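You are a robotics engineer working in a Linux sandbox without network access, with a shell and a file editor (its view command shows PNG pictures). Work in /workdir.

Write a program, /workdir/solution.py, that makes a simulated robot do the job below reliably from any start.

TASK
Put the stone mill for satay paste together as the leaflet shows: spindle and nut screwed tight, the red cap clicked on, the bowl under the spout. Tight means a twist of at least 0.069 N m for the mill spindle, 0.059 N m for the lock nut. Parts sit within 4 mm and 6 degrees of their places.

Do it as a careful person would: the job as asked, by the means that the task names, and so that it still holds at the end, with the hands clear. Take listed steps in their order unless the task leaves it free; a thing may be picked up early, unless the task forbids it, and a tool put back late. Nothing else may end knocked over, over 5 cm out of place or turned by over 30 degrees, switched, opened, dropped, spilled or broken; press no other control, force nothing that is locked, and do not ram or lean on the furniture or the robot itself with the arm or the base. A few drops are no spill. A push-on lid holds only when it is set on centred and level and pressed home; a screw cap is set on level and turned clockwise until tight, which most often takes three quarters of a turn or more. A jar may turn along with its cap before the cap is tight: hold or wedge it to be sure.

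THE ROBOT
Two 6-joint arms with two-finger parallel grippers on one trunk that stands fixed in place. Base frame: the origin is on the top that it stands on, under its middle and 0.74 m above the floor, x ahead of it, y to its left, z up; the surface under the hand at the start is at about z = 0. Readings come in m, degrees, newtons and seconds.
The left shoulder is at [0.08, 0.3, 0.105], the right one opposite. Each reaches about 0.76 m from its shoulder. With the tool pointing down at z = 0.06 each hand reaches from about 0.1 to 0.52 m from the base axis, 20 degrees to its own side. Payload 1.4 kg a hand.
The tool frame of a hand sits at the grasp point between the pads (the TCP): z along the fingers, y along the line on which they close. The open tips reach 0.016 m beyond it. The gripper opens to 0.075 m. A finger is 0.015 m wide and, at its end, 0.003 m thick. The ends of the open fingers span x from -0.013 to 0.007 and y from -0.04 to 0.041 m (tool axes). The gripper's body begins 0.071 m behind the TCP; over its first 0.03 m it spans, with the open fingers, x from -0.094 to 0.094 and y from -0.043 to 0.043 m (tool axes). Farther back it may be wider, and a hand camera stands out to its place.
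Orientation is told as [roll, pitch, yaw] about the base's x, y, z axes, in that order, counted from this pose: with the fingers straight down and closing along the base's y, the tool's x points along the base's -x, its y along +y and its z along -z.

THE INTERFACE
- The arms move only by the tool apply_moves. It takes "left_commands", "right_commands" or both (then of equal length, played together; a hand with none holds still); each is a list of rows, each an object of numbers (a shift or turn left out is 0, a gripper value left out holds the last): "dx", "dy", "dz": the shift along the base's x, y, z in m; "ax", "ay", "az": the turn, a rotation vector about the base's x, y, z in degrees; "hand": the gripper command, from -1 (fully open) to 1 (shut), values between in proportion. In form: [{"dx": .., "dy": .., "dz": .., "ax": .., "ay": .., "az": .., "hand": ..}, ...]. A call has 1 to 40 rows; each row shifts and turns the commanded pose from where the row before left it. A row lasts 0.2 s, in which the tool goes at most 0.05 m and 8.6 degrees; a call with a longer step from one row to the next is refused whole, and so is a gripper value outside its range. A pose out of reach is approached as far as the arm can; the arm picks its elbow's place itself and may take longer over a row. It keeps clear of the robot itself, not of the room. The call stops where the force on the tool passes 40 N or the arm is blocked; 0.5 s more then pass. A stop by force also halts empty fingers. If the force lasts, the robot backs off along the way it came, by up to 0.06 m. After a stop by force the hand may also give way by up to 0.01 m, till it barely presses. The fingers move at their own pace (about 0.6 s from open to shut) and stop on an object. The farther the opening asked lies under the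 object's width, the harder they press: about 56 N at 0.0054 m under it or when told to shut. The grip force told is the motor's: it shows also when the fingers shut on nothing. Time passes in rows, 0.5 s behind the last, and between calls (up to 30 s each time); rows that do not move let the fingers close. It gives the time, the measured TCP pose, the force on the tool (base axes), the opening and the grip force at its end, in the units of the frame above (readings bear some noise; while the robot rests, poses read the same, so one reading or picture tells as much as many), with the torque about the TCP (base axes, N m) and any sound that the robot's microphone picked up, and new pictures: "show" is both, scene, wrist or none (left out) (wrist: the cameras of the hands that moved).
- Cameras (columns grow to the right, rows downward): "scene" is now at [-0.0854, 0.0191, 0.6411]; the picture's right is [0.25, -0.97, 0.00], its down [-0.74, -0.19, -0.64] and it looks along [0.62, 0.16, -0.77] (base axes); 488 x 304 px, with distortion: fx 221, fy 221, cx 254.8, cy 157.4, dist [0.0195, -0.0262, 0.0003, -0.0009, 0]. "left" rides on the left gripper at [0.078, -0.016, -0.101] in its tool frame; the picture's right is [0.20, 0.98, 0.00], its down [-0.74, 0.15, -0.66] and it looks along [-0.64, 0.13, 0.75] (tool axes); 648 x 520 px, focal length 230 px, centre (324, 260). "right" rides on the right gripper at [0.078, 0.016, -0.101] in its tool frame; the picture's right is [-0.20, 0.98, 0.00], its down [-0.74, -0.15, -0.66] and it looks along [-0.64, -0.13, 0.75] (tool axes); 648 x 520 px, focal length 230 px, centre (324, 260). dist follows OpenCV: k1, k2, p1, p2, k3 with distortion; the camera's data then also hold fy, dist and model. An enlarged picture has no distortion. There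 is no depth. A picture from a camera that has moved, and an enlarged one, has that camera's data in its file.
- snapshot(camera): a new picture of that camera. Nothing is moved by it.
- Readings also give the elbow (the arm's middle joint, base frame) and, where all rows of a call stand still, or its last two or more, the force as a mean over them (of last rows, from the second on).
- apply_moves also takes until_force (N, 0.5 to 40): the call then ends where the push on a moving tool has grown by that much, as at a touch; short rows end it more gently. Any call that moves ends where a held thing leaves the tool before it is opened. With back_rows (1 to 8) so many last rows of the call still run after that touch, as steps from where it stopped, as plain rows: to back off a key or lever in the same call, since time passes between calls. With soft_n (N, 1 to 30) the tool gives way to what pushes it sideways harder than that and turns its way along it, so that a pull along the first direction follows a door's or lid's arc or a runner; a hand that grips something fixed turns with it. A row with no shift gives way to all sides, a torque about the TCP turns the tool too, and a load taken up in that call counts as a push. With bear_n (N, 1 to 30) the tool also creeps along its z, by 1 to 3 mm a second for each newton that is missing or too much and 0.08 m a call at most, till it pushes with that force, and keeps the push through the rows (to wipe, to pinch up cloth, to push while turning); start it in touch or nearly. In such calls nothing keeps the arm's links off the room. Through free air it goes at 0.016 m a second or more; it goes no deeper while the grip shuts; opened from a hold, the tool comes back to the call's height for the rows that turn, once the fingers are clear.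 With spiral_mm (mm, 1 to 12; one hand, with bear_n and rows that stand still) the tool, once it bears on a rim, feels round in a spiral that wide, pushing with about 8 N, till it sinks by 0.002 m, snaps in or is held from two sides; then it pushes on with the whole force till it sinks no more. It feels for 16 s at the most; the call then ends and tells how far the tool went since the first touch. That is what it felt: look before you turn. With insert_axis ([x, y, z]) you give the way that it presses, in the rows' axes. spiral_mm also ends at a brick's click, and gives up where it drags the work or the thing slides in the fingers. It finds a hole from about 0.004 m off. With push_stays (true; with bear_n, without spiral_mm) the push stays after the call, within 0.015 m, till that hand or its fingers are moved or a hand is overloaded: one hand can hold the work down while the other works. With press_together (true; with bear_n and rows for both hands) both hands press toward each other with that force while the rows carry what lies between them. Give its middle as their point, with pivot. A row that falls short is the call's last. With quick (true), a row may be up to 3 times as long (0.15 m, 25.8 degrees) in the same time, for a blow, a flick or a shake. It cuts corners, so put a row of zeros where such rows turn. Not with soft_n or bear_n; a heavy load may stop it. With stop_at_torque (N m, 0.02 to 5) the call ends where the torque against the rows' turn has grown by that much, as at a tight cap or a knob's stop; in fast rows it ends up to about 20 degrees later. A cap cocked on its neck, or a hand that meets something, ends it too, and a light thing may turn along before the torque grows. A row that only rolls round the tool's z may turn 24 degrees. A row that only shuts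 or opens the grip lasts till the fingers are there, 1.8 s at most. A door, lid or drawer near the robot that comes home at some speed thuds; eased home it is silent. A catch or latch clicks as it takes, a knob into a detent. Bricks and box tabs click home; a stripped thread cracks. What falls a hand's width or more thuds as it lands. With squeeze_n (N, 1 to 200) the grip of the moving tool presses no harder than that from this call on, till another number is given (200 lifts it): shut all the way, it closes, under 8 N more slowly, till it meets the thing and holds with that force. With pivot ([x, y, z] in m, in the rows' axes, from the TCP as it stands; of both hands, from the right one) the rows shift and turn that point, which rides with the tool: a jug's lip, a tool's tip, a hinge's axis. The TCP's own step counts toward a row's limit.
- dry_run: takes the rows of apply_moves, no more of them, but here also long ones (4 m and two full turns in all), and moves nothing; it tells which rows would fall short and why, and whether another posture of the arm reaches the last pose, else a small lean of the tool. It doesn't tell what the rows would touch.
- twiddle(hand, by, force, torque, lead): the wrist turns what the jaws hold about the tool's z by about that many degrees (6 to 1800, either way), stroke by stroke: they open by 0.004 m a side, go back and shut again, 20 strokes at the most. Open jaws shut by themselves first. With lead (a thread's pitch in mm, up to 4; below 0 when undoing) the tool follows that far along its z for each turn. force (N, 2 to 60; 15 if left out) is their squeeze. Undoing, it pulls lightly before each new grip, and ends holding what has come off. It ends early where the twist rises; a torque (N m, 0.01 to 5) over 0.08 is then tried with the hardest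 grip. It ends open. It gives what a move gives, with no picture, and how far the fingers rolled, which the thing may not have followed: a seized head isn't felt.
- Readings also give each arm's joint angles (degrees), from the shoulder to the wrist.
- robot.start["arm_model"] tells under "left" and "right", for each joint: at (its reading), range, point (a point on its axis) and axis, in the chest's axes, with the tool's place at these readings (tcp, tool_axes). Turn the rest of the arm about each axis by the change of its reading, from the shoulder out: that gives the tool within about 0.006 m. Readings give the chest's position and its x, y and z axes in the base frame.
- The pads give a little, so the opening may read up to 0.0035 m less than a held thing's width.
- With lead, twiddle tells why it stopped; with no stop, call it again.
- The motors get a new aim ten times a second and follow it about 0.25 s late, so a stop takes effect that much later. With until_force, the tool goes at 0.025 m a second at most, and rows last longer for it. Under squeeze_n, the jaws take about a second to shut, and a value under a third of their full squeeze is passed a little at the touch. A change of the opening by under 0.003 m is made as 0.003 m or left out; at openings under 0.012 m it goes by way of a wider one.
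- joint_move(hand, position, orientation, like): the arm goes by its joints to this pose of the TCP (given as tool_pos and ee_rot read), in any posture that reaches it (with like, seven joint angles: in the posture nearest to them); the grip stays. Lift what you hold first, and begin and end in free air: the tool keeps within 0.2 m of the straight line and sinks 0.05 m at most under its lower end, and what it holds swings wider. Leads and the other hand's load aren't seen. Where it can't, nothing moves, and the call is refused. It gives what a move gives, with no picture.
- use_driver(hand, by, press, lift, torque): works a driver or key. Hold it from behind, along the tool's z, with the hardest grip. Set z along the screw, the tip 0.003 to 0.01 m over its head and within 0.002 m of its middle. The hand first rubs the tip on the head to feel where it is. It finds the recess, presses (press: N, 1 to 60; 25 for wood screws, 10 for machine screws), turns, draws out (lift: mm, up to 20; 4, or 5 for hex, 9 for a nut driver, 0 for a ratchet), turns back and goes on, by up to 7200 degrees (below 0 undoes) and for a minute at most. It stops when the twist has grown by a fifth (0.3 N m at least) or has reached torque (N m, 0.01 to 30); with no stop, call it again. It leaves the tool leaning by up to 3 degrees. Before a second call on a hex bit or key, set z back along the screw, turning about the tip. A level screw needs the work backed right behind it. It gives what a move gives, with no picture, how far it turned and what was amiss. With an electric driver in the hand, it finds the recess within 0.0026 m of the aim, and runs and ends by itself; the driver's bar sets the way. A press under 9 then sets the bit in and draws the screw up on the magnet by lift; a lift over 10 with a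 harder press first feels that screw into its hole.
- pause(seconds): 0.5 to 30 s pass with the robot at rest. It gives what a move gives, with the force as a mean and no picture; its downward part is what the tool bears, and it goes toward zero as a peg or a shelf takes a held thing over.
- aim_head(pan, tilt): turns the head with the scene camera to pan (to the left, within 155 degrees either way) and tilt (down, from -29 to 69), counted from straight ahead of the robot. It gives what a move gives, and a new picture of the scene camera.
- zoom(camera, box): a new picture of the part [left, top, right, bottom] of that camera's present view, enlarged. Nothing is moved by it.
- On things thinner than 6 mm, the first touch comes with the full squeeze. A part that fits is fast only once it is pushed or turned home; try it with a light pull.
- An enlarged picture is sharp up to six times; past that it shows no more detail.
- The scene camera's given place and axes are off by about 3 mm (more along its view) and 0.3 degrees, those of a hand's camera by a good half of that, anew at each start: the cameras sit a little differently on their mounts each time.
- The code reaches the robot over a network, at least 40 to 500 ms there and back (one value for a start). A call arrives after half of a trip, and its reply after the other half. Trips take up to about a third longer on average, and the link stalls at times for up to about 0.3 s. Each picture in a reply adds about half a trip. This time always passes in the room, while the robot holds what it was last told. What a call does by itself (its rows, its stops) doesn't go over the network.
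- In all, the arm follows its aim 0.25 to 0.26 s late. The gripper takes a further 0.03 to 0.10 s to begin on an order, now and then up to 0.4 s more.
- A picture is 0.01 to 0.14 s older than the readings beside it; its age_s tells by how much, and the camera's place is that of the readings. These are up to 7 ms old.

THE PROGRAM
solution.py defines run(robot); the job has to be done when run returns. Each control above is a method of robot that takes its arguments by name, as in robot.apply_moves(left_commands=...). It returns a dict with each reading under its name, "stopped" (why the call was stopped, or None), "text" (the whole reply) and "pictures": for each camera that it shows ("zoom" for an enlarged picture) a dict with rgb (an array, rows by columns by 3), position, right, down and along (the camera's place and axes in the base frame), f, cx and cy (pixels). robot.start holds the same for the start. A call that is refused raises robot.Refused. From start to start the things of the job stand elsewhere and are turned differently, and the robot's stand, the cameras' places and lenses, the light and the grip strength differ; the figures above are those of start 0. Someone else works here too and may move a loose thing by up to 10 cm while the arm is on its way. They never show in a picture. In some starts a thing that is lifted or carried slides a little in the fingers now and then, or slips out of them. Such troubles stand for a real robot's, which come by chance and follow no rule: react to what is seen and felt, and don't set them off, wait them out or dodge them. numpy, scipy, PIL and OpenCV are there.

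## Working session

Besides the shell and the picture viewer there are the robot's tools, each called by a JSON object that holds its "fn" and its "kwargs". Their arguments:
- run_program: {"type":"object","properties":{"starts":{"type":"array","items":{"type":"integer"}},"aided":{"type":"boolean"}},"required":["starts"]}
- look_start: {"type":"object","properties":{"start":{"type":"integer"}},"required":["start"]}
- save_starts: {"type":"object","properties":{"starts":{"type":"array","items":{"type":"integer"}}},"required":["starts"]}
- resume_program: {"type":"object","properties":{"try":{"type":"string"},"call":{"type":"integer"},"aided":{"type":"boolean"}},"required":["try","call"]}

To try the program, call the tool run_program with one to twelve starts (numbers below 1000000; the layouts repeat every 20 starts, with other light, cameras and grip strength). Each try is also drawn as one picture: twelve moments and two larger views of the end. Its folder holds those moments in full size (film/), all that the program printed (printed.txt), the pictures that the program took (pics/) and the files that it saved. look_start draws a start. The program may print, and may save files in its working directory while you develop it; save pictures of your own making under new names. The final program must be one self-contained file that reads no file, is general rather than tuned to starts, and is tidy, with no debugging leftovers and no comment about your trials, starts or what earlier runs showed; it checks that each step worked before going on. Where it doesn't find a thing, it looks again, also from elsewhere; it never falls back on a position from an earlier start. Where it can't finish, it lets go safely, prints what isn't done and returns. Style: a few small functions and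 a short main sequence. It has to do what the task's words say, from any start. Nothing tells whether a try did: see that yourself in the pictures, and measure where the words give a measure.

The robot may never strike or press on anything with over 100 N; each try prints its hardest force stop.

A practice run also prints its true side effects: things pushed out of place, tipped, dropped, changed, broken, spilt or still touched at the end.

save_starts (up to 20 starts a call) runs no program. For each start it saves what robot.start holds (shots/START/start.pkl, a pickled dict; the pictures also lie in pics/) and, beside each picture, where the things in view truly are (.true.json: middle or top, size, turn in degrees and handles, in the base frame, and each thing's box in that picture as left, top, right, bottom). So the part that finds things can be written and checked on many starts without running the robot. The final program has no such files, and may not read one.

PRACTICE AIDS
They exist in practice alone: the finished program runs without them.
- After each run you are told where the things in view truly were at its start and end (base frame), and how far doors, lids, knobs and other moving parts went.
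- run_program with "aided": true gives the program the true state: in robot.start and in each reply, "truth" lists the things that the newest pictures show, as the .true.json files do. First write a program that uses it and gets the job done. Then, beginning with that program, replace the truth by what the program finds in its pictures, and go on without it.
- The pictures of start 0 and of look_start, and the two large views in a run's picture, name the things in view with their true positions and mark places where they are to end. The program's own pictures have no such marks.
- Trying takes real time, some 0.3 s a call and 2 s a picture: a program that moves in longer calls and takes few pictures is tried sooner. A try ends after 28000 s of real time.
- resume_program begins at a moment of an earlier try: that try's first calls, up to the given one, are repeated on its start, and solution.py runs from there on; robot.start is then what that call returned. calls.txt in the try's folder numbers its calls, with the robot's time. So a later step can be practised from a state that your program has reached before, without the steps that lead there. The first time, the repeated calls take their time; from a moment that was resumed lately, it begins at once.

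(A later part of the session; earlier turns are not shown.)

```bash
cd /workdir && ls && wc -l src/* && cat build.sh && cat src/1_geometry.py src/3_models.py
```

```text
__pycache__
build.sh
data
dev
from.sh
lay.py
lg.sh
mont.py
ov.py
par.sh
pics
runs
shots
sm.sh
solution.py
src
start0
  167 src/1_geometry.py
  237 src/2_vision.py
  155 src/3_models.py
  151 src/4_arm.py
  121 src/5_shop.py
  432 src/6_skills.py
  264 src/7_find.py
   99 src/8_main.py
 1626 total
#!/bin/sh
cat src/[1-9]_*.py > solution.py
[ -n "$1" ] && cat dev/hooks.py "$1" >> solution.py
python3 -m py_compile solution.py && wc -l solution.py
"""Puts the stone mill together as its leaflet shows.

Things are found by laying the edges of their models on the pictures. A Kalman filter keeps their
poses together with the errors of the arms and cameras, so that each look also calibrates the arm.
Lengths are in metres and angles in radians, but models and spreads are in millimetres and degrees.
"""
from collections import namedtuple
from itertools import accumulate, repeat
from operator import itemgetter

import cv2
import numpy as np
from scipy.spatial.transform import Rotation

MM, DEG = 0.001, np.pi / 180
UNITS = np.repeat([MM, DEG], 3)
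first = itemgetter(0)


class Trouble(Exception):
    """A step did not go as planned."""


# ---------------------------------------------------------------- poses

def unit(v):
    return v / (np.linalg.norm(v, axis=-1, keepdims=True) + 1e-12)


def about(axis, angles):
    """Rotation matrices about the x, y or z axis."""
    angles = np.asarray(angles, float)
    return Rotation.from_rotvec(angles.reshape(-1, 1) * np.eye(3)[axis]).as_matrix().reshape(*angles.shape, 3, 3)


def pose(place=(0, 0, 0), turn=np.eye(3)):
    """4 x 4 poses from places and rotation matrices."""
    T = np.tile(np.eye(4), (*np.broadcast_shapes(np.shape(place)[:-1], turn.shape[:-2]), 1, 1))
    T[..., :3, :3], T[..., :3, 3] = turn, place
    return T


def inv(T):
    return np.linalg.inv(T)


def raised(T, height):
    return pose(np.multiply.outer(height, (0, 0, 1))) @ T


def backed(T, height):
    """Poses of a hand drawn back upward, along the faces of its fingers."""
    return pose(np.asarray(height)[..., None] * ((0, 0, 1) - T[..., :3, 1] * T[..., 2:3, 1])) @ T


def put(T, points):
    """Points, as rows, carried by one pose or by each of several."""
    turned = np.asarray(points) @ np.swapaxes(T[..., :3, :3], -1, -2)
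    return turned + (T[..., :3, 3] if np.ndim(points) == 1 else T[..., None, :3, 3])


def gap(A, B):
    """The shift and turn, in A's axes, that lead from pose A to pose B."""
    T = inv(A) @ B
    return np.r_[T[:3, 3], Rotation.from_matrix(T[:3, :3]).as_rotvec()]


def moved(T, step):
    return T @ pose(step[..., :3], Rotation.from_rotvec(step[..., 3:]).as_matrix())


def adjoint(T):
    """The matrix that carries a small shift and turn from T's frame to the frame that T is given in."""
    R = T[:3, :3]
    return np.block([[R, np.cross(T[:3, 3], R.T).T], [0 * R, R]])


# ---------------------------------------------------------------- shapes

Shape = namedtuple("Shape", "points tangents left right triangles blocks")


def loft(rings, step, blocks=()):
    """The surface through a stack of closed outlines: points on its edges, with the faces on both sides."""
    a, d = rings[:-1] * MM, rings[1:] * MM
    b, c = np.roll(a, -1, 1), np.roll(d, -1, 1)
    faces = unit(np.cross(d - b, c - a))
    edges = np.concatenate([np.stack(e, -2).reshape(-1, 4, 3) for e in
                            ((a[1:], b[1:], faces[:-1], faces[1:]), (a, d, np.roll(faces, 1, 1), faces))])
    edges = edges[(edges[:, 2] * edges[:, 3]).sum(1) < 0.99999]
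    count = np.ceil(np.linalg.norm(edges[:, 1] - edges[:, 0], axis=1) / (step * MM)).astype(int)
    share = np.concatenate([(np.arange(n) + 0.5) / n for n in count])[:, None]
    start, end, left, right = np.repeat(edges, count, 0).transpose(1, 0, 2)
    coarse = rings[:, ::max(1, rings.shape[1] // 24)] * MM
    a, d = coarse[:-1], coarse[1:]
    b, c = np.roll(a, -1, 1), np.roll(d, -1, 1)
    triangles = np.concatenate([np.stack(t, -2).reshape(-1, 3, 3) for t in ((a, c, b), (a, d, c))])
    return Shape(start + share * (end - start), unit(end - start), left, right, triangles, np.reshape(blocks, (-1, 7)) * MM)


def lathe(profile, x=0.0, step=2.0, sides=48):
    """A turned solid from (radius, height) pairs, listed from the top outward and down."""
    angle = np.arange(sides) * 2 * np.pi / sides
    rings = np.array([np.c_[x + r * np.cos(angle), r * np.sin(angle), z + 0 * angle] for r, z in profile])
    walls = [(max(r, s), low, high) for (r, high), (s, low) in zip(profile, profile[1:]) if high > low + 1.3]
    return loft(rings, step, [(x - r, -r, low, x + r, r, high, r) for r, low, high in walls])


def slab(x0, x1, y0, y1, z0, z1, corner=0.0, step=4.0):
    """A box with rounded upright edges."""
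    arc = np.linspace(0, np.pi / 2, 6 if corner else 1) + np.c_[0:4] * np.pi / 2
    centres = np.array([(x1, y1), (x0, y1), (x0, y0), (x1, y0)]) + corner * np.array([(-1, -1), (1, -1), (1, 1), (-1, 1)])
    outline = (centres[:, None] + corner * np.stack([np.cos(arc), np.sin(arc)], -1)).reshape(-1, 2)
    middle = 0 * outline + outline.mean(0)
    rings = np.array([np.c_[o, np.full(len(o), z)] for o, z in ((middle, z1), (outline, z1), (outline, z0), (middle, z0))])
    return loft(rings, step, (x0, y0, z0, x1, y1, z1, corner))


def hole(radius, z, x=0.0):
    return lathe([(radius, z - 0.4), (radius, z), (radius + 0.4, z)], x, sides=24)


def join(*shapes):
    return Shape(*map(np.concatenate, zip(*shapes)))


def middle(shape):
    return (shape.points.min(0) + shape.points.max(0)) / 2


def hidden(points, eye, triangles):
    """Which points lie behind one of the triangles, seen from the eye."""
    corners = triangles - eye
    corners = corners[np.linalg.det(corners) < -1e-13]
    rays = points - eye
    rays = rays - 1.2 * MM * unit(rays)
    u, v, w = inv(corners).astype("f4").transpose(2, 0, 1) @ rays.T.astype("f4")
    return ((u > 0) & (v > 0) & (w > 0) & (u + v + w > 1)).any(0)


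def contour(shape, eye, screens=()):
    """Indices of the edge points that show from the eye: outlines and sharp creases."""
    rays = eye - shape.points
    left, right = (rays * shape.left).sum(1) > 0, (rays * shape.right).sum(1) > 0
    sharp = (shape.left * shape.right).sum(1) < 0.6
    index = np.flatnonzero((left != right) | (left & sharp))
    return index[~hidden(shape.points[index], eye, np.concatenate([shape.triangles, *screens]))]


def skin(shape, eye, screens=(), count=30):
    """Points spread over the side of a shape that shows from the eye."""
    area = (-np.linalg.det(shape.triangles - eye)).clip(0).cumsum()
    points = shape.triangles[np.searchsorted(area, (np.arange(count) + 0.5) / count * area[-1])].mean(1)
    return points[~hidden(points, eye, np.concatenate([shape.triangles, *screens]))]


def distances(points, blocks):
    """How far each point lies outside each block (below 0: inside), with the blocks as the first axis."""
    result = []
    for block in blocks:
        x, y, z = np.moveaxis(np.abs(points - (block[:3] + block[3:6]) / 2) - (block[3:6] - block[:3]) / 2, -1, 0)
        x, y = x + block[6], y + block[6]
        side = np.hypot(x.clip(0), y.clip(0)) + np.maximum(x, y).clip(None, 0) - block[6]
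        result.append(np.hypot(side.clip(0), z.clip(0)) + np.maximum(side, z).clip(None, 0))
    return np.array(result)


# ---------------------------------------------------------------- the kit and the robot

def ring(inner, outer, height, edge):
    return lathe([(inner, height / 2), (inner, height), (outer - edge, height), (outer, height - edge), (outer, edge),
                  (outer - edge, 0), (inner, 0), (inner, height / 2)])


# The mill's origin is the top middle of the lower stone, the board's the middle of its underside; x runs along the spout.
MILL = join(lathe([(0, 0), (46.9, 0), (46.9, -19.7), (72.9, -19.7), (72.9, -8.9), (83, -8.9), (83, -24), (0, -24)], step=12),
            hole(3.9, 0.01), slab(-49, 49, -49, 49, -76, -24, step=8), slab(-90, 180, -85, 85, -89.6, -76, 10.6, step=8),
            *[slab(83, 108.8, y, y + 7.3, -26.6, -8.9, step=7) for y in (-15.1, 7.8)],
            *[slab(89.7, 130.8, y, y + 9.6, -76, -71.8, step=8) for y in (-29.2, 19.6)])
BOARD = join(slab(-410, 410, -170, 170, 0, 9, step=12), slab(-385.5, -195.5, 82, 118, 9, 27, step=6),
             *[slab(x - 6, x + 6, -120, -80, 9, 16, step=8) for x in (-200, -135)],
             *[slab(x - 4, x + 4, -132, -88, 9, 16, step=8) for x in (235, 302)])
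HOLES = join(hole(5.1, 33, 38), hole(6.5, 33, -37))
BOARD_TOP, MILL_TOP, PITCH = 9 * MM, 99 * MM, 1.25 * MM


class Seat:
    """A place on a host that takes a part. Counted outward from it: where the way in begins, how far a part must get, and where it stops."""

    def __init__(self, host, place, entry, home, stop=-20, way=(0, 0, 1), turn=np.eye(3), gate=None, play=0.5, price=0):
        self.host, self.place, self.entry, self.home, self.stop = host, np.multiply(place, MM), entry * MM, home * MM, stop * MM
        self.way, self.turn, self.stages = unit(np.array(way)), turn, [gate, self] if gate else [self]
        self.play, self.price = play, price

    def pose(self, spin=0.0, out=0.0):
        """A part's pose in the seat, or some way out of it."""
        return self.host.pose() @ pose(self.place + out * self.way, self.turn @ about(2, spin))

    def hover(self, spin=0.0, height=0.025):
        """A part's pose above the way in."""
        return raised(self.stages[0].pose(spin, self.stages[0].entry), height)

    def way_in(self, count):
        return np.linspace(self.hover(0, 0), self.pose(), count)

    def miss(self, poses):
        """How far poses of a part lie from the way in."""
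        return np.linalg.norm(poses[..., None, :3, 3] - self.way_in(50)[:, :3, 3], axis=-1).min(-1) + (poses[..., 2, 2] < 0.95)

    def outward(self):
        return self.host.pose()[:3, :3] @ self.way

    def out(self, part):
        return (part.pose() - self.pose())[:3, 3] @ self.outward()

    def spin(self, part):
        return np.arctan2(*(inv(self.pose()) @ part.pose())[1::-1, 0])


# Colours as they compare with the board's: the logarithms of brightness, red over green and blue over green.
TINTS = {"spindle": (-0.25, -0.06, 0.05), "brass ring": (-0.4, 0.09, -0.6), "upper stone": (-0.2, -0.13, 0.18), "crank arm": (-0.4, 0.13, 0.1),
         "drive peg": (-0.3, 0.08, -0.22), "white washer": (0.35, -0.14, 0.2), "lock nut": (0, -0.15, 0.2), "crank grip": (-0.3, 0.1, -0.23),
         "red cap": (-0.4, 0.52, 0.12), "feed hopper": (-0.8, 0.5, -0.2), "bowl": (-0.2, -0.15, 0.33)}


class Part(Body):
    """A part to be fitted, with the point and width to grip it by. Its origin is the middle of its underside, its z its axis."""

    def __init__(self, name, shape, hold, width, seat, squeeze=40, keyed=False, screwed=False):
        super().__init__(name, shape)
        self.hold, self.width, self.seat, self.squeeze = np.multiply(hold, MM), width * MM, seat, squeeze
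        self.height, self.keyed, self.screwed = shape.points[:, 2].max(), keyed, screwed
        self.fast, self.tried = False, []

    def middle(self):
        return put(self.pose(), middle(self.shape))

    def fitted(self):
        return self.parent is self.seat.host


def kit(mill):
    """The parts, in the leaflet's order."""
    spindle = Part("spindle", lathe([(0, 92), (3.1, 92), (3.6, 91.3), (3.6, 76), (5.2, 76), (6, 75.2), (6, 10.5), (5.5, 10), (3.7, 10),
                                     (3.7, 1), (3, 0), (0, 0)], step=3), (0, 0, 40), 12, Seat(mill, (0, 0, -10), 10, 11.5), screwed=True)
    brass = Part("brass ring", ring(6.5, 13, 5, 0.7), (0, 0, 5.2), 26, Seat(spindle, (0, 0, 10), 82, 8))
    stone = Part("upper stone", join(lathe([(0, 49), (25.8, 49), (25.8, 33), (47, 33), (47, 0), (0, 0)], step=7), hole(6.6, 49), HOLES),
                 (0, 0, 42), 51.6, Seat(spindle, (0, 0, 10.5), 81.5, 4), 200, True)
    crank = Part("crank arm", join(slab(-16, 106, -14, 14, 0, 12, 10), hole(6.5, 12), hole(4.4, 12, 38),
                                   lathe([(0, 69), (3, 69), (4, 68), (4, 12)], 90, 3, 24)), (90, 0, 40), 8, Seat(spindle, (0, 0, 59.5), 32.5, 7), 40, True)
    peg = Part("drive peg", lathe([(0, 53), (6.9, 53), (7.9, 51.9), (7.9, 40), (3.9, 40), (3.9, 1.9), (2.6, 0), (0, 0)]),
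               (0, 0, 46), 16, Seat(stone, (38, 0, 21), 12, 4, gate=Seat(crank, (38, 0, -1), 13, 6, 2)))
    washer = Part("white washer", ring(6.5, 12.5, 4, 0.5), (0, 0, 5.2), 25, Seat(spindle, (0, 0, 71.5), 20.5, 8))
    nut = Part("lock nut", lathe([(4.2, 7), (4.2, 14), (12.9, 14), (13.5, 13.4), (13.5, 5.6), (12.9, 5), (8.5, 5), (8.5, 0.5), (8, 0), (4.2, 0), (4.2, 7)]),
               (0, 0, 9), 27, Seat(spindle, (0, 0, 76), 16, 11.5), 20, screwed=True)
    grip = Part("crank grip", lathe([(4.35, 24), (4.35, 48), (9.4, 48), (10.4, 47), (12.1, 26.4), (12.1, 21.6), (10.4, 1), (9.4, 0), (4.35, 0), (4.35, 24)]),
                (0, 0, 24), 24, Seat(crank, (90, 0, 12), 57, 6))
    cap = Part("red cap", lathe([(0, 14), (6, 13.4), (9, 11.5), (9, 0.4), (8.6, 0), (4, 0), (4, 8), (0, 8)]), (0, 0, 7), 18, Seat(crank, (90, 0, 61), 8, 6))
    hopper = Part("feed hopper", lathe([(4, 30), (17.8, 60), (18.8, 52), (8.3, 31.8), (8.3, 12), (5.7, 12), (5.7, 1.8), (4.7, 0), (3.5, 0), (3.5, 20)]),
                  (0, 0, 54), 37, Seat(stone, (-37, 0, 21), 12, 4), 15)
    bowl = Part("bowl", lathe([(0, 7), (20, 10), (25.5, 32), (28, 32), (25.8, 15.5), (24.3, 11.9), (18.6, 5), (18.6, 0), (0, 0)], step=4),
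                (0, 0, 27), 56, Seat(mill, (122, 0, -76.3), 24, 2, 0.5, (1, 0, 0), play=2.5), 15)
    return [spindle, brass, stone, crank, peg, washer, nut, grip, cap, hopper, bowl]


DOWN = np.diag([-1.0, 1.0, -1.0])
SHOULDER, UPPER_ARM, FOREARM, WRIST_LINK = np.array([0.02, 0, 0.1049]), 0.264, 0.2523, 0.074
LIMITS = np.array([[-140, -28, 30, -11.8, -88, -118], [140, 165, 160, 164, 88, 118]]) * DEG
# In the tool's frame: where the wrist's axes meet, and the point of the pads that pinches.
WRIST, PINCH = np.array([-44, 0, -166.3]) * MM, np.array([4, 0, 12.3]) * MM
WIDEST = 75 * MM
# Cuts through a finger from its tip up: z, x of its back, y of its inner and outer face. Its front is at x = 7.
FINGER = np.array([(16.2, -3.3, 0, 2.7), (7.8, -11.9, 0, 4.3), (-10.9, -28.8, 0.85, 7.5), (-52.7, -66.2, 3.45, 25.1), (-58, -66, 4, 25.5)])
CARRIAGE, LIMB = slab(-80, -25, -55, 55, -100, -51), slab(-30, 270, -30, 30, -32, 32, step=30)
# Balls that cover the gripper's body and the left hand's camera: x, y, z, radius.
BALLS = np.array([(x, y, -78, 24) for x in (-70, -42, -14) for y in (-38, 0, 38)] + [(-76, y, -68, 20) for y in (-36, 0, 36)]
                 + [(-44, 0, z, 34) for z in (-115, -145, -175)] + [(86, -17, -110, 21), (55, -12, -135, 14), (20, -6, -150, 14)]) * MM


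def fingers(opening, margin=0.0):
    half, front = opening / MM / 2, 7 + margin
    rings = np.array([[(front, half + near, z), (front, half + far, z), (back, half + far, z), (back, half + near, z)]
                      for z, back, near, far in FINGER + margin * np.array([1, -1, 0, 1])])
    rings = np.r_[[0 * rings[0] + rings[0].mean(0)], rings, [0 * rings[-1] + rings[-1].mean(0)]]
    return join(loft(rings, 3), loft(rings[:, ::-1] * (1, -1, 1), 3))


def finger_balls(opening):
    balls = []
    for z in (14.7, 10, 4, -3, -11, -21, -33, -47):
        back, near, far = (np.interp(-z, -FINGER[:, 0], column) for column in FINGER.T[1:])
        radius = (far - near) / 2
        balls += [(x, side * (opening / MM / 2 + near + radius), z, radius) for x in np.linspace(back + radius, 7 - radius, 4) for side in (1, -1)]
    return np.array(balls) * MM


def aim(heading, lean):
    """The tool's orientation with level jaws, the fingers leaning from straight down toward the heading."""
    return about(2, heading) @ about(1, -np.asarray(lean)) @ DOWN


def joints(T):
    """Joint angles for tool poses over the arm's foot: swing, upper arm, elbow, wrist pitch, wrist yaw, roll."""
    x, y, z = np.moveaxis(put(T, WRIST), -1, 0)
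    R = about(2, -np.arctan2(y, x)) @ T[..., :3, :3]
    pitch = np.arctan2(R[..., 0, 2], -R[..., 2, 2])
    R = about(1, pitch) @ R
    out, up = np.hypot(x, y) - SHOULDER[0] - WRIST_LINK * np.sin(pitch), z - SHOULDER[2] + WRIST_LINK * np.cos(pitch)
    elbow = np.arccos(np.clip((UPPER_ARM ** 2 + FOREARM ** 2 - out ** 2 - up ** 2) / (2 * UPPER_ARM * FOREARM), -1, 1))
    lift = np.arctan2(up, out) + np.arctan2(FOREARM * np.sin(elbow), UPPER_ARM - FOREARM * np.cos(elbow))
    return np.stack([np.arctan2(y, x), lift, elbow, pitch - lift - elbow + np.pi, np.arcsin(R[..., 1, 2].clip(-1, 1)),
                     np.arctan2(R[..., 0, 1], -R[..., 0, 0])], -1)


def links(q):
    """The frames of the six joints, and the tool's pose, over the arm's foot."""
    q = np.moveaxis(q, -1, 0)
    steps = [pose(turn=about(2, q[0])), pose(SHOULDER, about(1, -q[1])), pose((UPPER_ARM, 0, 0), about(1, np.pi - q[2])),
             pose((FOREARM, 0, 0), about(1, -q[3])), pose((0, 0, -WRIST_LINK), about(0, q[4])), pose(turn=DOWN @ about(2, q[5])), pose(-WRIST)]
    return list(accumulate(steps, np.matmul))
```

```bash
cd /workdir && cat src/4_arm.py src/5_shop.py
```

```text
# ---------------------------------------------------------------- an arm

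def rows_through(poses, shift, turn):
    """Command rows that lead through poses, each with at most this shift and turn."""
    rows = []
    for A, B in zip(poses, poses[1:]):
        step = (gap(A, B).reshape(2, 3) @ A[:3, :3].T) / [[1], [DEG]]
        count = int(max(np.linalg.norm(step, axis=1) / (shift, turn))) + 1
        rows += [dict(zip(("dx", "dy", "dz", "ax", "ay", "az"), (step.ravel() / count).tolist()))] * count
    return rows


class Arm(Body):
    """One arm with its hand and camera. Its own unknowns are the offsets of its joints."""

    def __init__(self, shop, name):
        super().__init__(name)
        self.shop, self.offsets, self.q, self.held, self.heard, self.pinching = shop, np.zeros(6), None, None, "", False
        start, belief = shop.robot.start, shop.belief
        self.foot = pose((*start["arm_model"][name]["point"][0][:2], 0))
        self.side = np.sign(self.foot[1, 3])
        self.rest = pose((0.40, self.side * 0.33, 0.40), aim(self.side * 5 * DEG, 75 * DEG))
        belief.fix(self, belief.fix(Body(), None, self.foot, (5, 5, 3, 0.2, 0.2, 0.4)), self.foot, [2] * 6)
        self.hand = belief.fix(Body("fingers"), self, self.pose(), (1.5, 1.5, 1.5, 0.5, 0.5, 1))
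        self.read(start)
        self.tare()
        self.camera = belief.fix(Body(name), self.hand, camera_pose(start["pictures"][name]), (1.8, 1.8, 1.8, 0.2, 0.2, 0.2))

    def screws(self):
        frames = self.parent.pose() @ links(self.q + self.offsets)[:6]
        axes = frames[range(6), :3, (2, 1, 1, 1, 0, 2)]
        return np.c_[np.cross(frames[:, :3, 3], axes), axes].T * (1, -1, -1, -1, 1, 1) * DEG / UNITS

    def nudge(self, step):
        self.offsets += step * DEG / UNITS
        self.local = links(self.q + self.offsets)[-1]

    def read(self, reply):
        turn = Rotation.from_euler("xyz", reply[self.name + "_ee_rot"], degrees=True).as_matrix()
        q = joints(inv(self.foot) @ pose(reply[self.name + "_tool_pos"], turn @ DOWN))
        way = 0 if self.q is None else min(1, np.linalg.norm(q - self.q))
        self.q, self.opening = q, reply[self.name + "_opening"]
        self.nudge(np.zeros(6))
        self.shop.belief.loosen(self.hand, np.repeat([1, 0.25], 3) * (0.2 + 1.1 * np.sqrt(way)))
        self.hand.shape = fingers(self.opening)

    def solve(self, T):
        """The joint readings at which the hand is at these poses."""
        return joints(inv(self.parent.pose()) @ T @ inv(self.hand.local)) - self.offsets

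    def balls(self, q, opening, load=None):
        """Centres and radii of balls that cover the arm, and what it holds, at these joint readings."""
        frames = [self.parent.pose() @ frame for frame in links(q + self.offsets)]
        hand = np.r_[finger_balls(opening), BALLS * (1, self.side, 1, 1)]
        if load:
            points = put(load.local, load.shape.points[::1 + len(load.shape.points) // 60])
            hand = np.r_[hand, np.c_[points, np.full(len(points), 2 * MM)]]
        forearm = np.linspace((0, 0, 0), (FOREARM, 0, 0), 5)
        centres = np.concatenate([put(frames[-1] @ self.hand.local, hand[:, :3]), put(frames[2], forearm)], -2)
        return centres, np.r_[hand[:, 3], [0.05] * 5]

    def strain(self, q):
        """A cost for postures near the joints' limits, stretched or with a twisted wrist; infinite beyond the limits or the table's side."""
        slack = np.minimum(q - LIMITS[0], LIMITS[1] - q) / DEG
        cost = ((1 - slack / 14).clip(0) ** 2 + 8 * (1 - slack / 7).clip(0) ** 2).sum(-1)
        cost += 0.15 * (q[..., 4:] ** 2).sum(-1) + ((q[..., 2] / DEG - 130) / 30).clip(0) ** 2
        return np.where((slack.min(-1) > 1) & (q[..., 0] * self.side < 60 * DEG), cost, np.inf)

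    def bend(self, T):
        """The pose that pinches at the same point, leant and turned no more than the arm needs to reach it."""
        lean, turn = np.mgrid[-45:46:5, -30:31:5].reshape(2, -1) * DEG
        poses = pose(put(T, PINCH), about(2, turn) @ T[:3, :3] @ about(1, lean)) @ pose(-PINCH)
        return poses[np.argmin(self.strain(self.solve(poses)).clip(1.2, 99) + 0.3 * np.hypot(lean, 2 * turn))]

    def command(self, rows, **options):
        reply = self.shop.robot.apply_moves(**{self.name + "_commands": rows}, **options)
        self.read(reply)
        self.heard += reply.get("heard") or ""
        return reply

    def follow(self, path, pace=0.03, **options):
        """Move through a path of joint readings, by at most the pace in each row."""
        poses = links(np.vstack([self.q, path]))[-1]
        rows = rows_through(poses, pace, 8)
        self.sent = pose(self.sent[:3, 3] + poses[-1, :3, 3] - poses[0, :3, 3], poses[-1, :3, :3] @ poses[0, :3, :3].T @ self.sent[:3, :3])
        for start in range(0, len(rows), 40):
            reply = self.command(rows[start:start + 40], **options)
            if reply["stopped"]:
                self.tare()
                break
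        return reply

    def allows(self, T):
        """Whether the robot's own check lets the hand come down to a pose."""
        poses = links(np.vstack([np.linspace(self.q, self.solve(raised(T, 0.04)), 12), self.solve(raised(T, -3 * MM))]))[-1]
        return "short" not in self.shop.robot.dry_run(**{self.name + "_commands": rows_through(poses, 1, 90)})["text"]

    def tare(self):
        """Take the hand to be free of pressure as it stands."""
        self.sent = links(self.q)[-1]

    def pressure(self):
        """How far the command has run ahead of the hand."""
        return (self.sent - links(self.q)[-1])[:3, 3]

    def relax(self):
        self.follow(2 * self.q - joints(self.sent))

    def settle(self, T, within=0.7 * MM, pace=0.012):
        """Go straight to a pose, and correct what the soft joints leave."""
        for gain in (1, 0.8, 0.7, 0.6, 0.6, 0.6, 0.5):
            if self.follow([self.q + gain * (self.solve(T) - self.q)] * 3, pace)["stopped"]:
                raise Trouble("the arm met something")
            miss = gap(self.hand.pose(), T)
            if np.linalg.norm(miss[:3]) < within and np.linalg.norm(miss[3:]) < within * 1.2 * DEG / MM:
                break
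        if np.linalg.norm(miss[:3]) > within + 5 * MM:
            raise Trouble("the arm does not get there")

    def travel(self, T):
        """Go to a far pose by the joints, in a bow that keeps clear of everything."""
        goal, share = self.solve(T), np.linspace(0, 1, 21)[1:, None]
        if (np.abs(goal - goal.clip(*LIMITS)) > 2 * DEG).any():
            raise Trouble("the place is out of reach")
        bows = np.r_[[np.zeros(6)], self.shop.random.normal((0, 14, -4, 0, 0, 0), (12, 14, 16, 14, 10, 8), (70, 6)) * DEG]
        paths = self.q + (goal - self.q) * (3 - 2 * share) * share ** 2 + bows[:, None] * np.sin(np.pi * share).clip(0) ** 1.2
        paths = paths.clip(np.min([LIMITS[0] + 3 * DEG, goal, self.q], 0), np.max([LIMITS[1] - 3 * DEG, goal, self.q], 0))
        gaps = self.shop.clearances(self, *self.balls(paths, self.opening, self.held))
        cost = ((1 - gaps / 0.035).clip(0) ** 3).sum((0, 2)) + 50 * (gaps.min(0) < 0).sum(1) + np.linalg.norm(bows, axis=1)
        cost += 0.3 * self.strain(paths).clip(0, 3).sum(1) + (paths[..., 2] - 140 * DEG).clip(0).sum(1) * 3
        if self.follow(paths[np.argmin(cost)], 0.04)["stopped"]:
            raise Trouble("the arm was stopped on its way")

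    def open(self, opening):
        self.pinching = False
        self.command([{"hand": float(np.clip(1 - 2 * opening / WIDEST, -1, 1))}])

    def shut(self, squeeze):
        self.tare()
        self.heard, self.pinching = "", True
        self.command([{"hand": 1.0}], squeeze_n=squeeze)

    def lift_off(self, height):
        """Let go, and lift the fingers straight up."""
        if self.pinching:
            self.relax()
            self.open(self.opening + 0.0135)
        self.held = None
        self.follow([self.solve(self.bend(T)) for T in raised(self.hand.pose(), np.linspace(0, height, 6)[1:])], 0.012)


# ---------------------------------------------------------------- the workplace

TABLE = np.mgrid[0.04:0.69:0.02, -0.64:0.65:0.02, 0:1].reshape(3, -1).T


class Shop:
    """The robot and all that stands around it."""

    def __init__(self, robot):
        self.robot, self.belief, self.random = robot, Belief(), np.random.default_rng(0)
        self.arms = [Arm(self, name) for name in ("left", "right")]
        self.lenses = robot.start["pictures"]
        self.neck = self.belief.fix(Body(), None, camera_pose(self.lenses["scene"]), np.zeros(6))
        self.head = self.belief.fix(Body("scene"), self.neck, self.neck.pose(), (3, 3, 4, 0.3, 0.3, 0.3))
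        self.mill, self.board = Body("mill", MILL), Body("board", BOARD)
        self.parts = kit(self.mill)
        self.spindle, _, self.stone, self.crank, self.peg, _, self.nut, self.grip, self.cap, self.hopper, self.bowl = self.parts

    def known(self):
        return [thing for thing in (self.mill, self.board, *self.parts) if thing.placed]

    def due(self, part):
        """Whether all that comes before a part is fitted."""
        return all(map(Part.fitted, self.parts[:self.parts.index(part)]))

    def room(self, points, part=None):
        """How far points lie from all that a part could rest on. The spindle goes into the rack on the board."""
        room = points[..., 2]
        for thing in (self.board, self.mill, *filter(Part.fitted, self.parts)):
            blocks = thing.shape.blocks[:1 if part is self.spindle and thing is self.board else None]
            room = np.minimum(room, distances(put(inv(thing.pose()), points), blocks).min(0))
        return room

    def in_reach(self, places):
        """Whether places are within the part of the table that lies between the robot and the leaflet."""
        x, y, _ = put(inv(self.board.pose()), places).T
        return (y < np.where(np.abs(x) < 0.3, 0.2, 0.27)) & (np.abs(places[..., :2] - (0.36, 0)) < (0.33, 0.65)).all(-1)

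    def ground(self):
        """Spots on all the surfaces within reach."""
        spots = np.concatenate([TABLE + (0, 0, z) for z in np.arange(0.002, 0.2, 0.008)])
        return spots[(self.room(spots) > 0) & (self.room(spots - (0, 0, 0.008)) <= 0) & self.in_reach(spots)]

    def turn_head(self, pan):
        picture = self.robot.aim_head(pan=pan, tilt=55)["pictures"]["scene"]
        self.neck.local = camera_pose(picture)
        return View(picture, self.head)

    def panorama(self):
        """A sharp view of the whole table."""
        size = self.lenses["scene"]["rgb"].shape[1::-1]
        boxes = [size * np.array([(u, v), (u + 0.24, v + 0.24)]) for v in (0.23, 0.46, 0.69) for u in (0.035, 0.265, 0.495, 0.725)]
        tiles = [self.robot.zoom(camera="scene", box=box.ravel().astype(int).tolist())["pictures"]["zoom"] for box in boxes]
        return View(mosaic(self.robot.snapshot(camera="scene")["pictures"]["scene"], tiles), self.head)

    def picture(self, camera, points=None):
        """A new view; with points, enlarged on them."""
        if points is None:
            return View(self.robot.snapshot(camera=camera.name)["pictures"][camera.name], camera)
        lens = self.lenses[camera.name]
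        size, local = np.array(lens["rgb"].shape[1::-1]), put(inv(camera.pose()), points)
        pixels = (local[:, :2] / local[:, 2:].clip(0.01) * lens["f"] + (lens["cx"], lens["cy"])).clip(0, size)
        box = (size * np.clip(1.2 * (np.ptp(pixels, axis=0) / size).max(), 0.2 if camera is self.head else 0.33, 0.8)).astype(int)
        corner = ((pixels.min(0) + pixels.max(0) - box) / 2).clip(0, size - box).astype(int)
        return View(self.robot.zoom(camera=camera.name, box=np.r_[corner, corner + box].tolist())["pictures"]["zoom"], camera)

    def screens(self, view, body):
        """The triangles of all that may hide a body."""
        others = [(thing.shape, thing.pose()) for thing in self.known() if thing is not body]
        others += [(join(CARRIAGE, fingers(arm.opening, 0.5 if view.camera is arm.camera else 3)), arm.hand.pose())
                   for arm in self.arms if arm.hand is not body]
        others += [(LIMB, arm.parent.pose() @ frame) for arm in self.arms for frame in links(arm.q + arm.offsets)[1:3]]
        return [put(T, shape.triangles) for shape, T in others if view.shows(view.pixels(T, shape.points[::9])).any()]

    def measure(self, view, body, least=0.38):
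        """Whether a body shows about where it is thought to be; if so, the belief is corrected."""
        return self.belief.measure(view, body, self.screens(view, body), least) >= least

    def clearances(self, arm, centres, radii, ignore=()):
        """How far sets of balls on an arm keep from each block of the surroundings, with the blocks as the first axis."""
        y = -arm.side * 0.3
        robot = np.array([(-0.07, -0.07, 0, 0.07, 0.07, 0.7, 0.07), (-0.01, -0.37, 0, 0.13, -0.23, 0.15, 0.07), (-0.01, 0.23, 0, 0.13, 0.37, 0.15, 0.07),
                          (-0.1, y - 0.07, 0, 0.15, y + 0.07, 0.5, 0), (0.1, y - 0.1, 0.27, 0.42, y + 0.1, 0.55, 0), (-2, -2, -1, 2, 2, 0, 0)])
        solids = [(np.eye(4), robot)]
        if self.board.placed:
            solids += [(self.board.pose() @ pose((0, 0.195, 0), about(0, -35 * DEG)), np.array([(-0.35, 0, 0, 0.35, 0.2, 0.4, 0)])),
                       (self.board.pose(), np.array([(-1, -1, 0, -0.6, 1, 1, 0)]))]
        solids += [(thing.pose(), thing.shape.blocks) for thing in self.known() if thing is not arm.held and thing not in ignore]
        gaps = []
        for T, blocks in solids:
            local = put(inv(T), centres).astype("f4")
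            near = (distances(local, [np.r_[blocks[:, :3].min(0), blocks[:, 3:6].max(0), 0]])[0] - radii < 0.04)
            apart = np.full((len(blocks), *near.shape), 0.04, "f4")
            apart[:, near] = distances(local[near], blocks) - np.broadcast_to(radii, near.shape)[near]
            gaps.append(apart.min(-1))
        return np.concatenate(gaps)

    def shade(self, centres, radii, points):
        """For sets of balls, the share of the points that they hide from the head."""
        offsets = centres[..., None, :] - points
        along = (offsets * unit(self.head.pose()[:3, 3] - points)).sum(-1).clip(0)
        return ((offsets ** 2).sum(-1) - along ** 2 < (radii[:, None] + 2 * MM) ** 2).any(-2).mean(-1)

    def awkwardness(self, arm, hands, opening, lift, ignore=(), watched=()):
        """A cost for each pose of the hand, the way down to it and the cameras' lines of sight: infinite where it cannot be."""
        _, distinct, same = np.unique(np.round(hands.reshape(-1, 16) * 2000 + 0.123), axis=0, return_index=True, return_inverse=True)
        poses = hands.reshape(-1, 4, 4)[distinct]
        q = arm.solve(backed(poses, np.c_[[0, lift]]))
        cost = arm.strain(q).max(0) + np.where(np.abs(poses[:, 2, 1]) < 0.6, 20 * poses[:, 2, 1] ** 2, np.inf)
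        free = np.isfinite(cost)
        if free.any():
            centres, radii = arm.balls(q[:, free], opening)
            gaps = self.clearances(arm, centres, radii, ignore).min(1)
            cost[free] += np.where(gaps.min(0) > -0.3 * MM, 2 * ((1 - gaps / 0.012).clip(0) ** 2).sum(0), np.inf)
            sight = np.linspace(put(raised(poses[free], 0.3 * lift), arm.camera.local[:3, 3]), put(poses[free], PINCH), 21, axis=1)[:, 2:16]
            cost[free] += 2 * (1 - self.clearances(arm, sight, np.zeros(14), ignore).min(0) / 0.008).clip(0, 1)
            if len(watched):
                cost[free] += 3 * self.shade(centres[0], radii, watched) ** 3
        return cost[same.ravel()].reshape(hands.shape[:-2])
```

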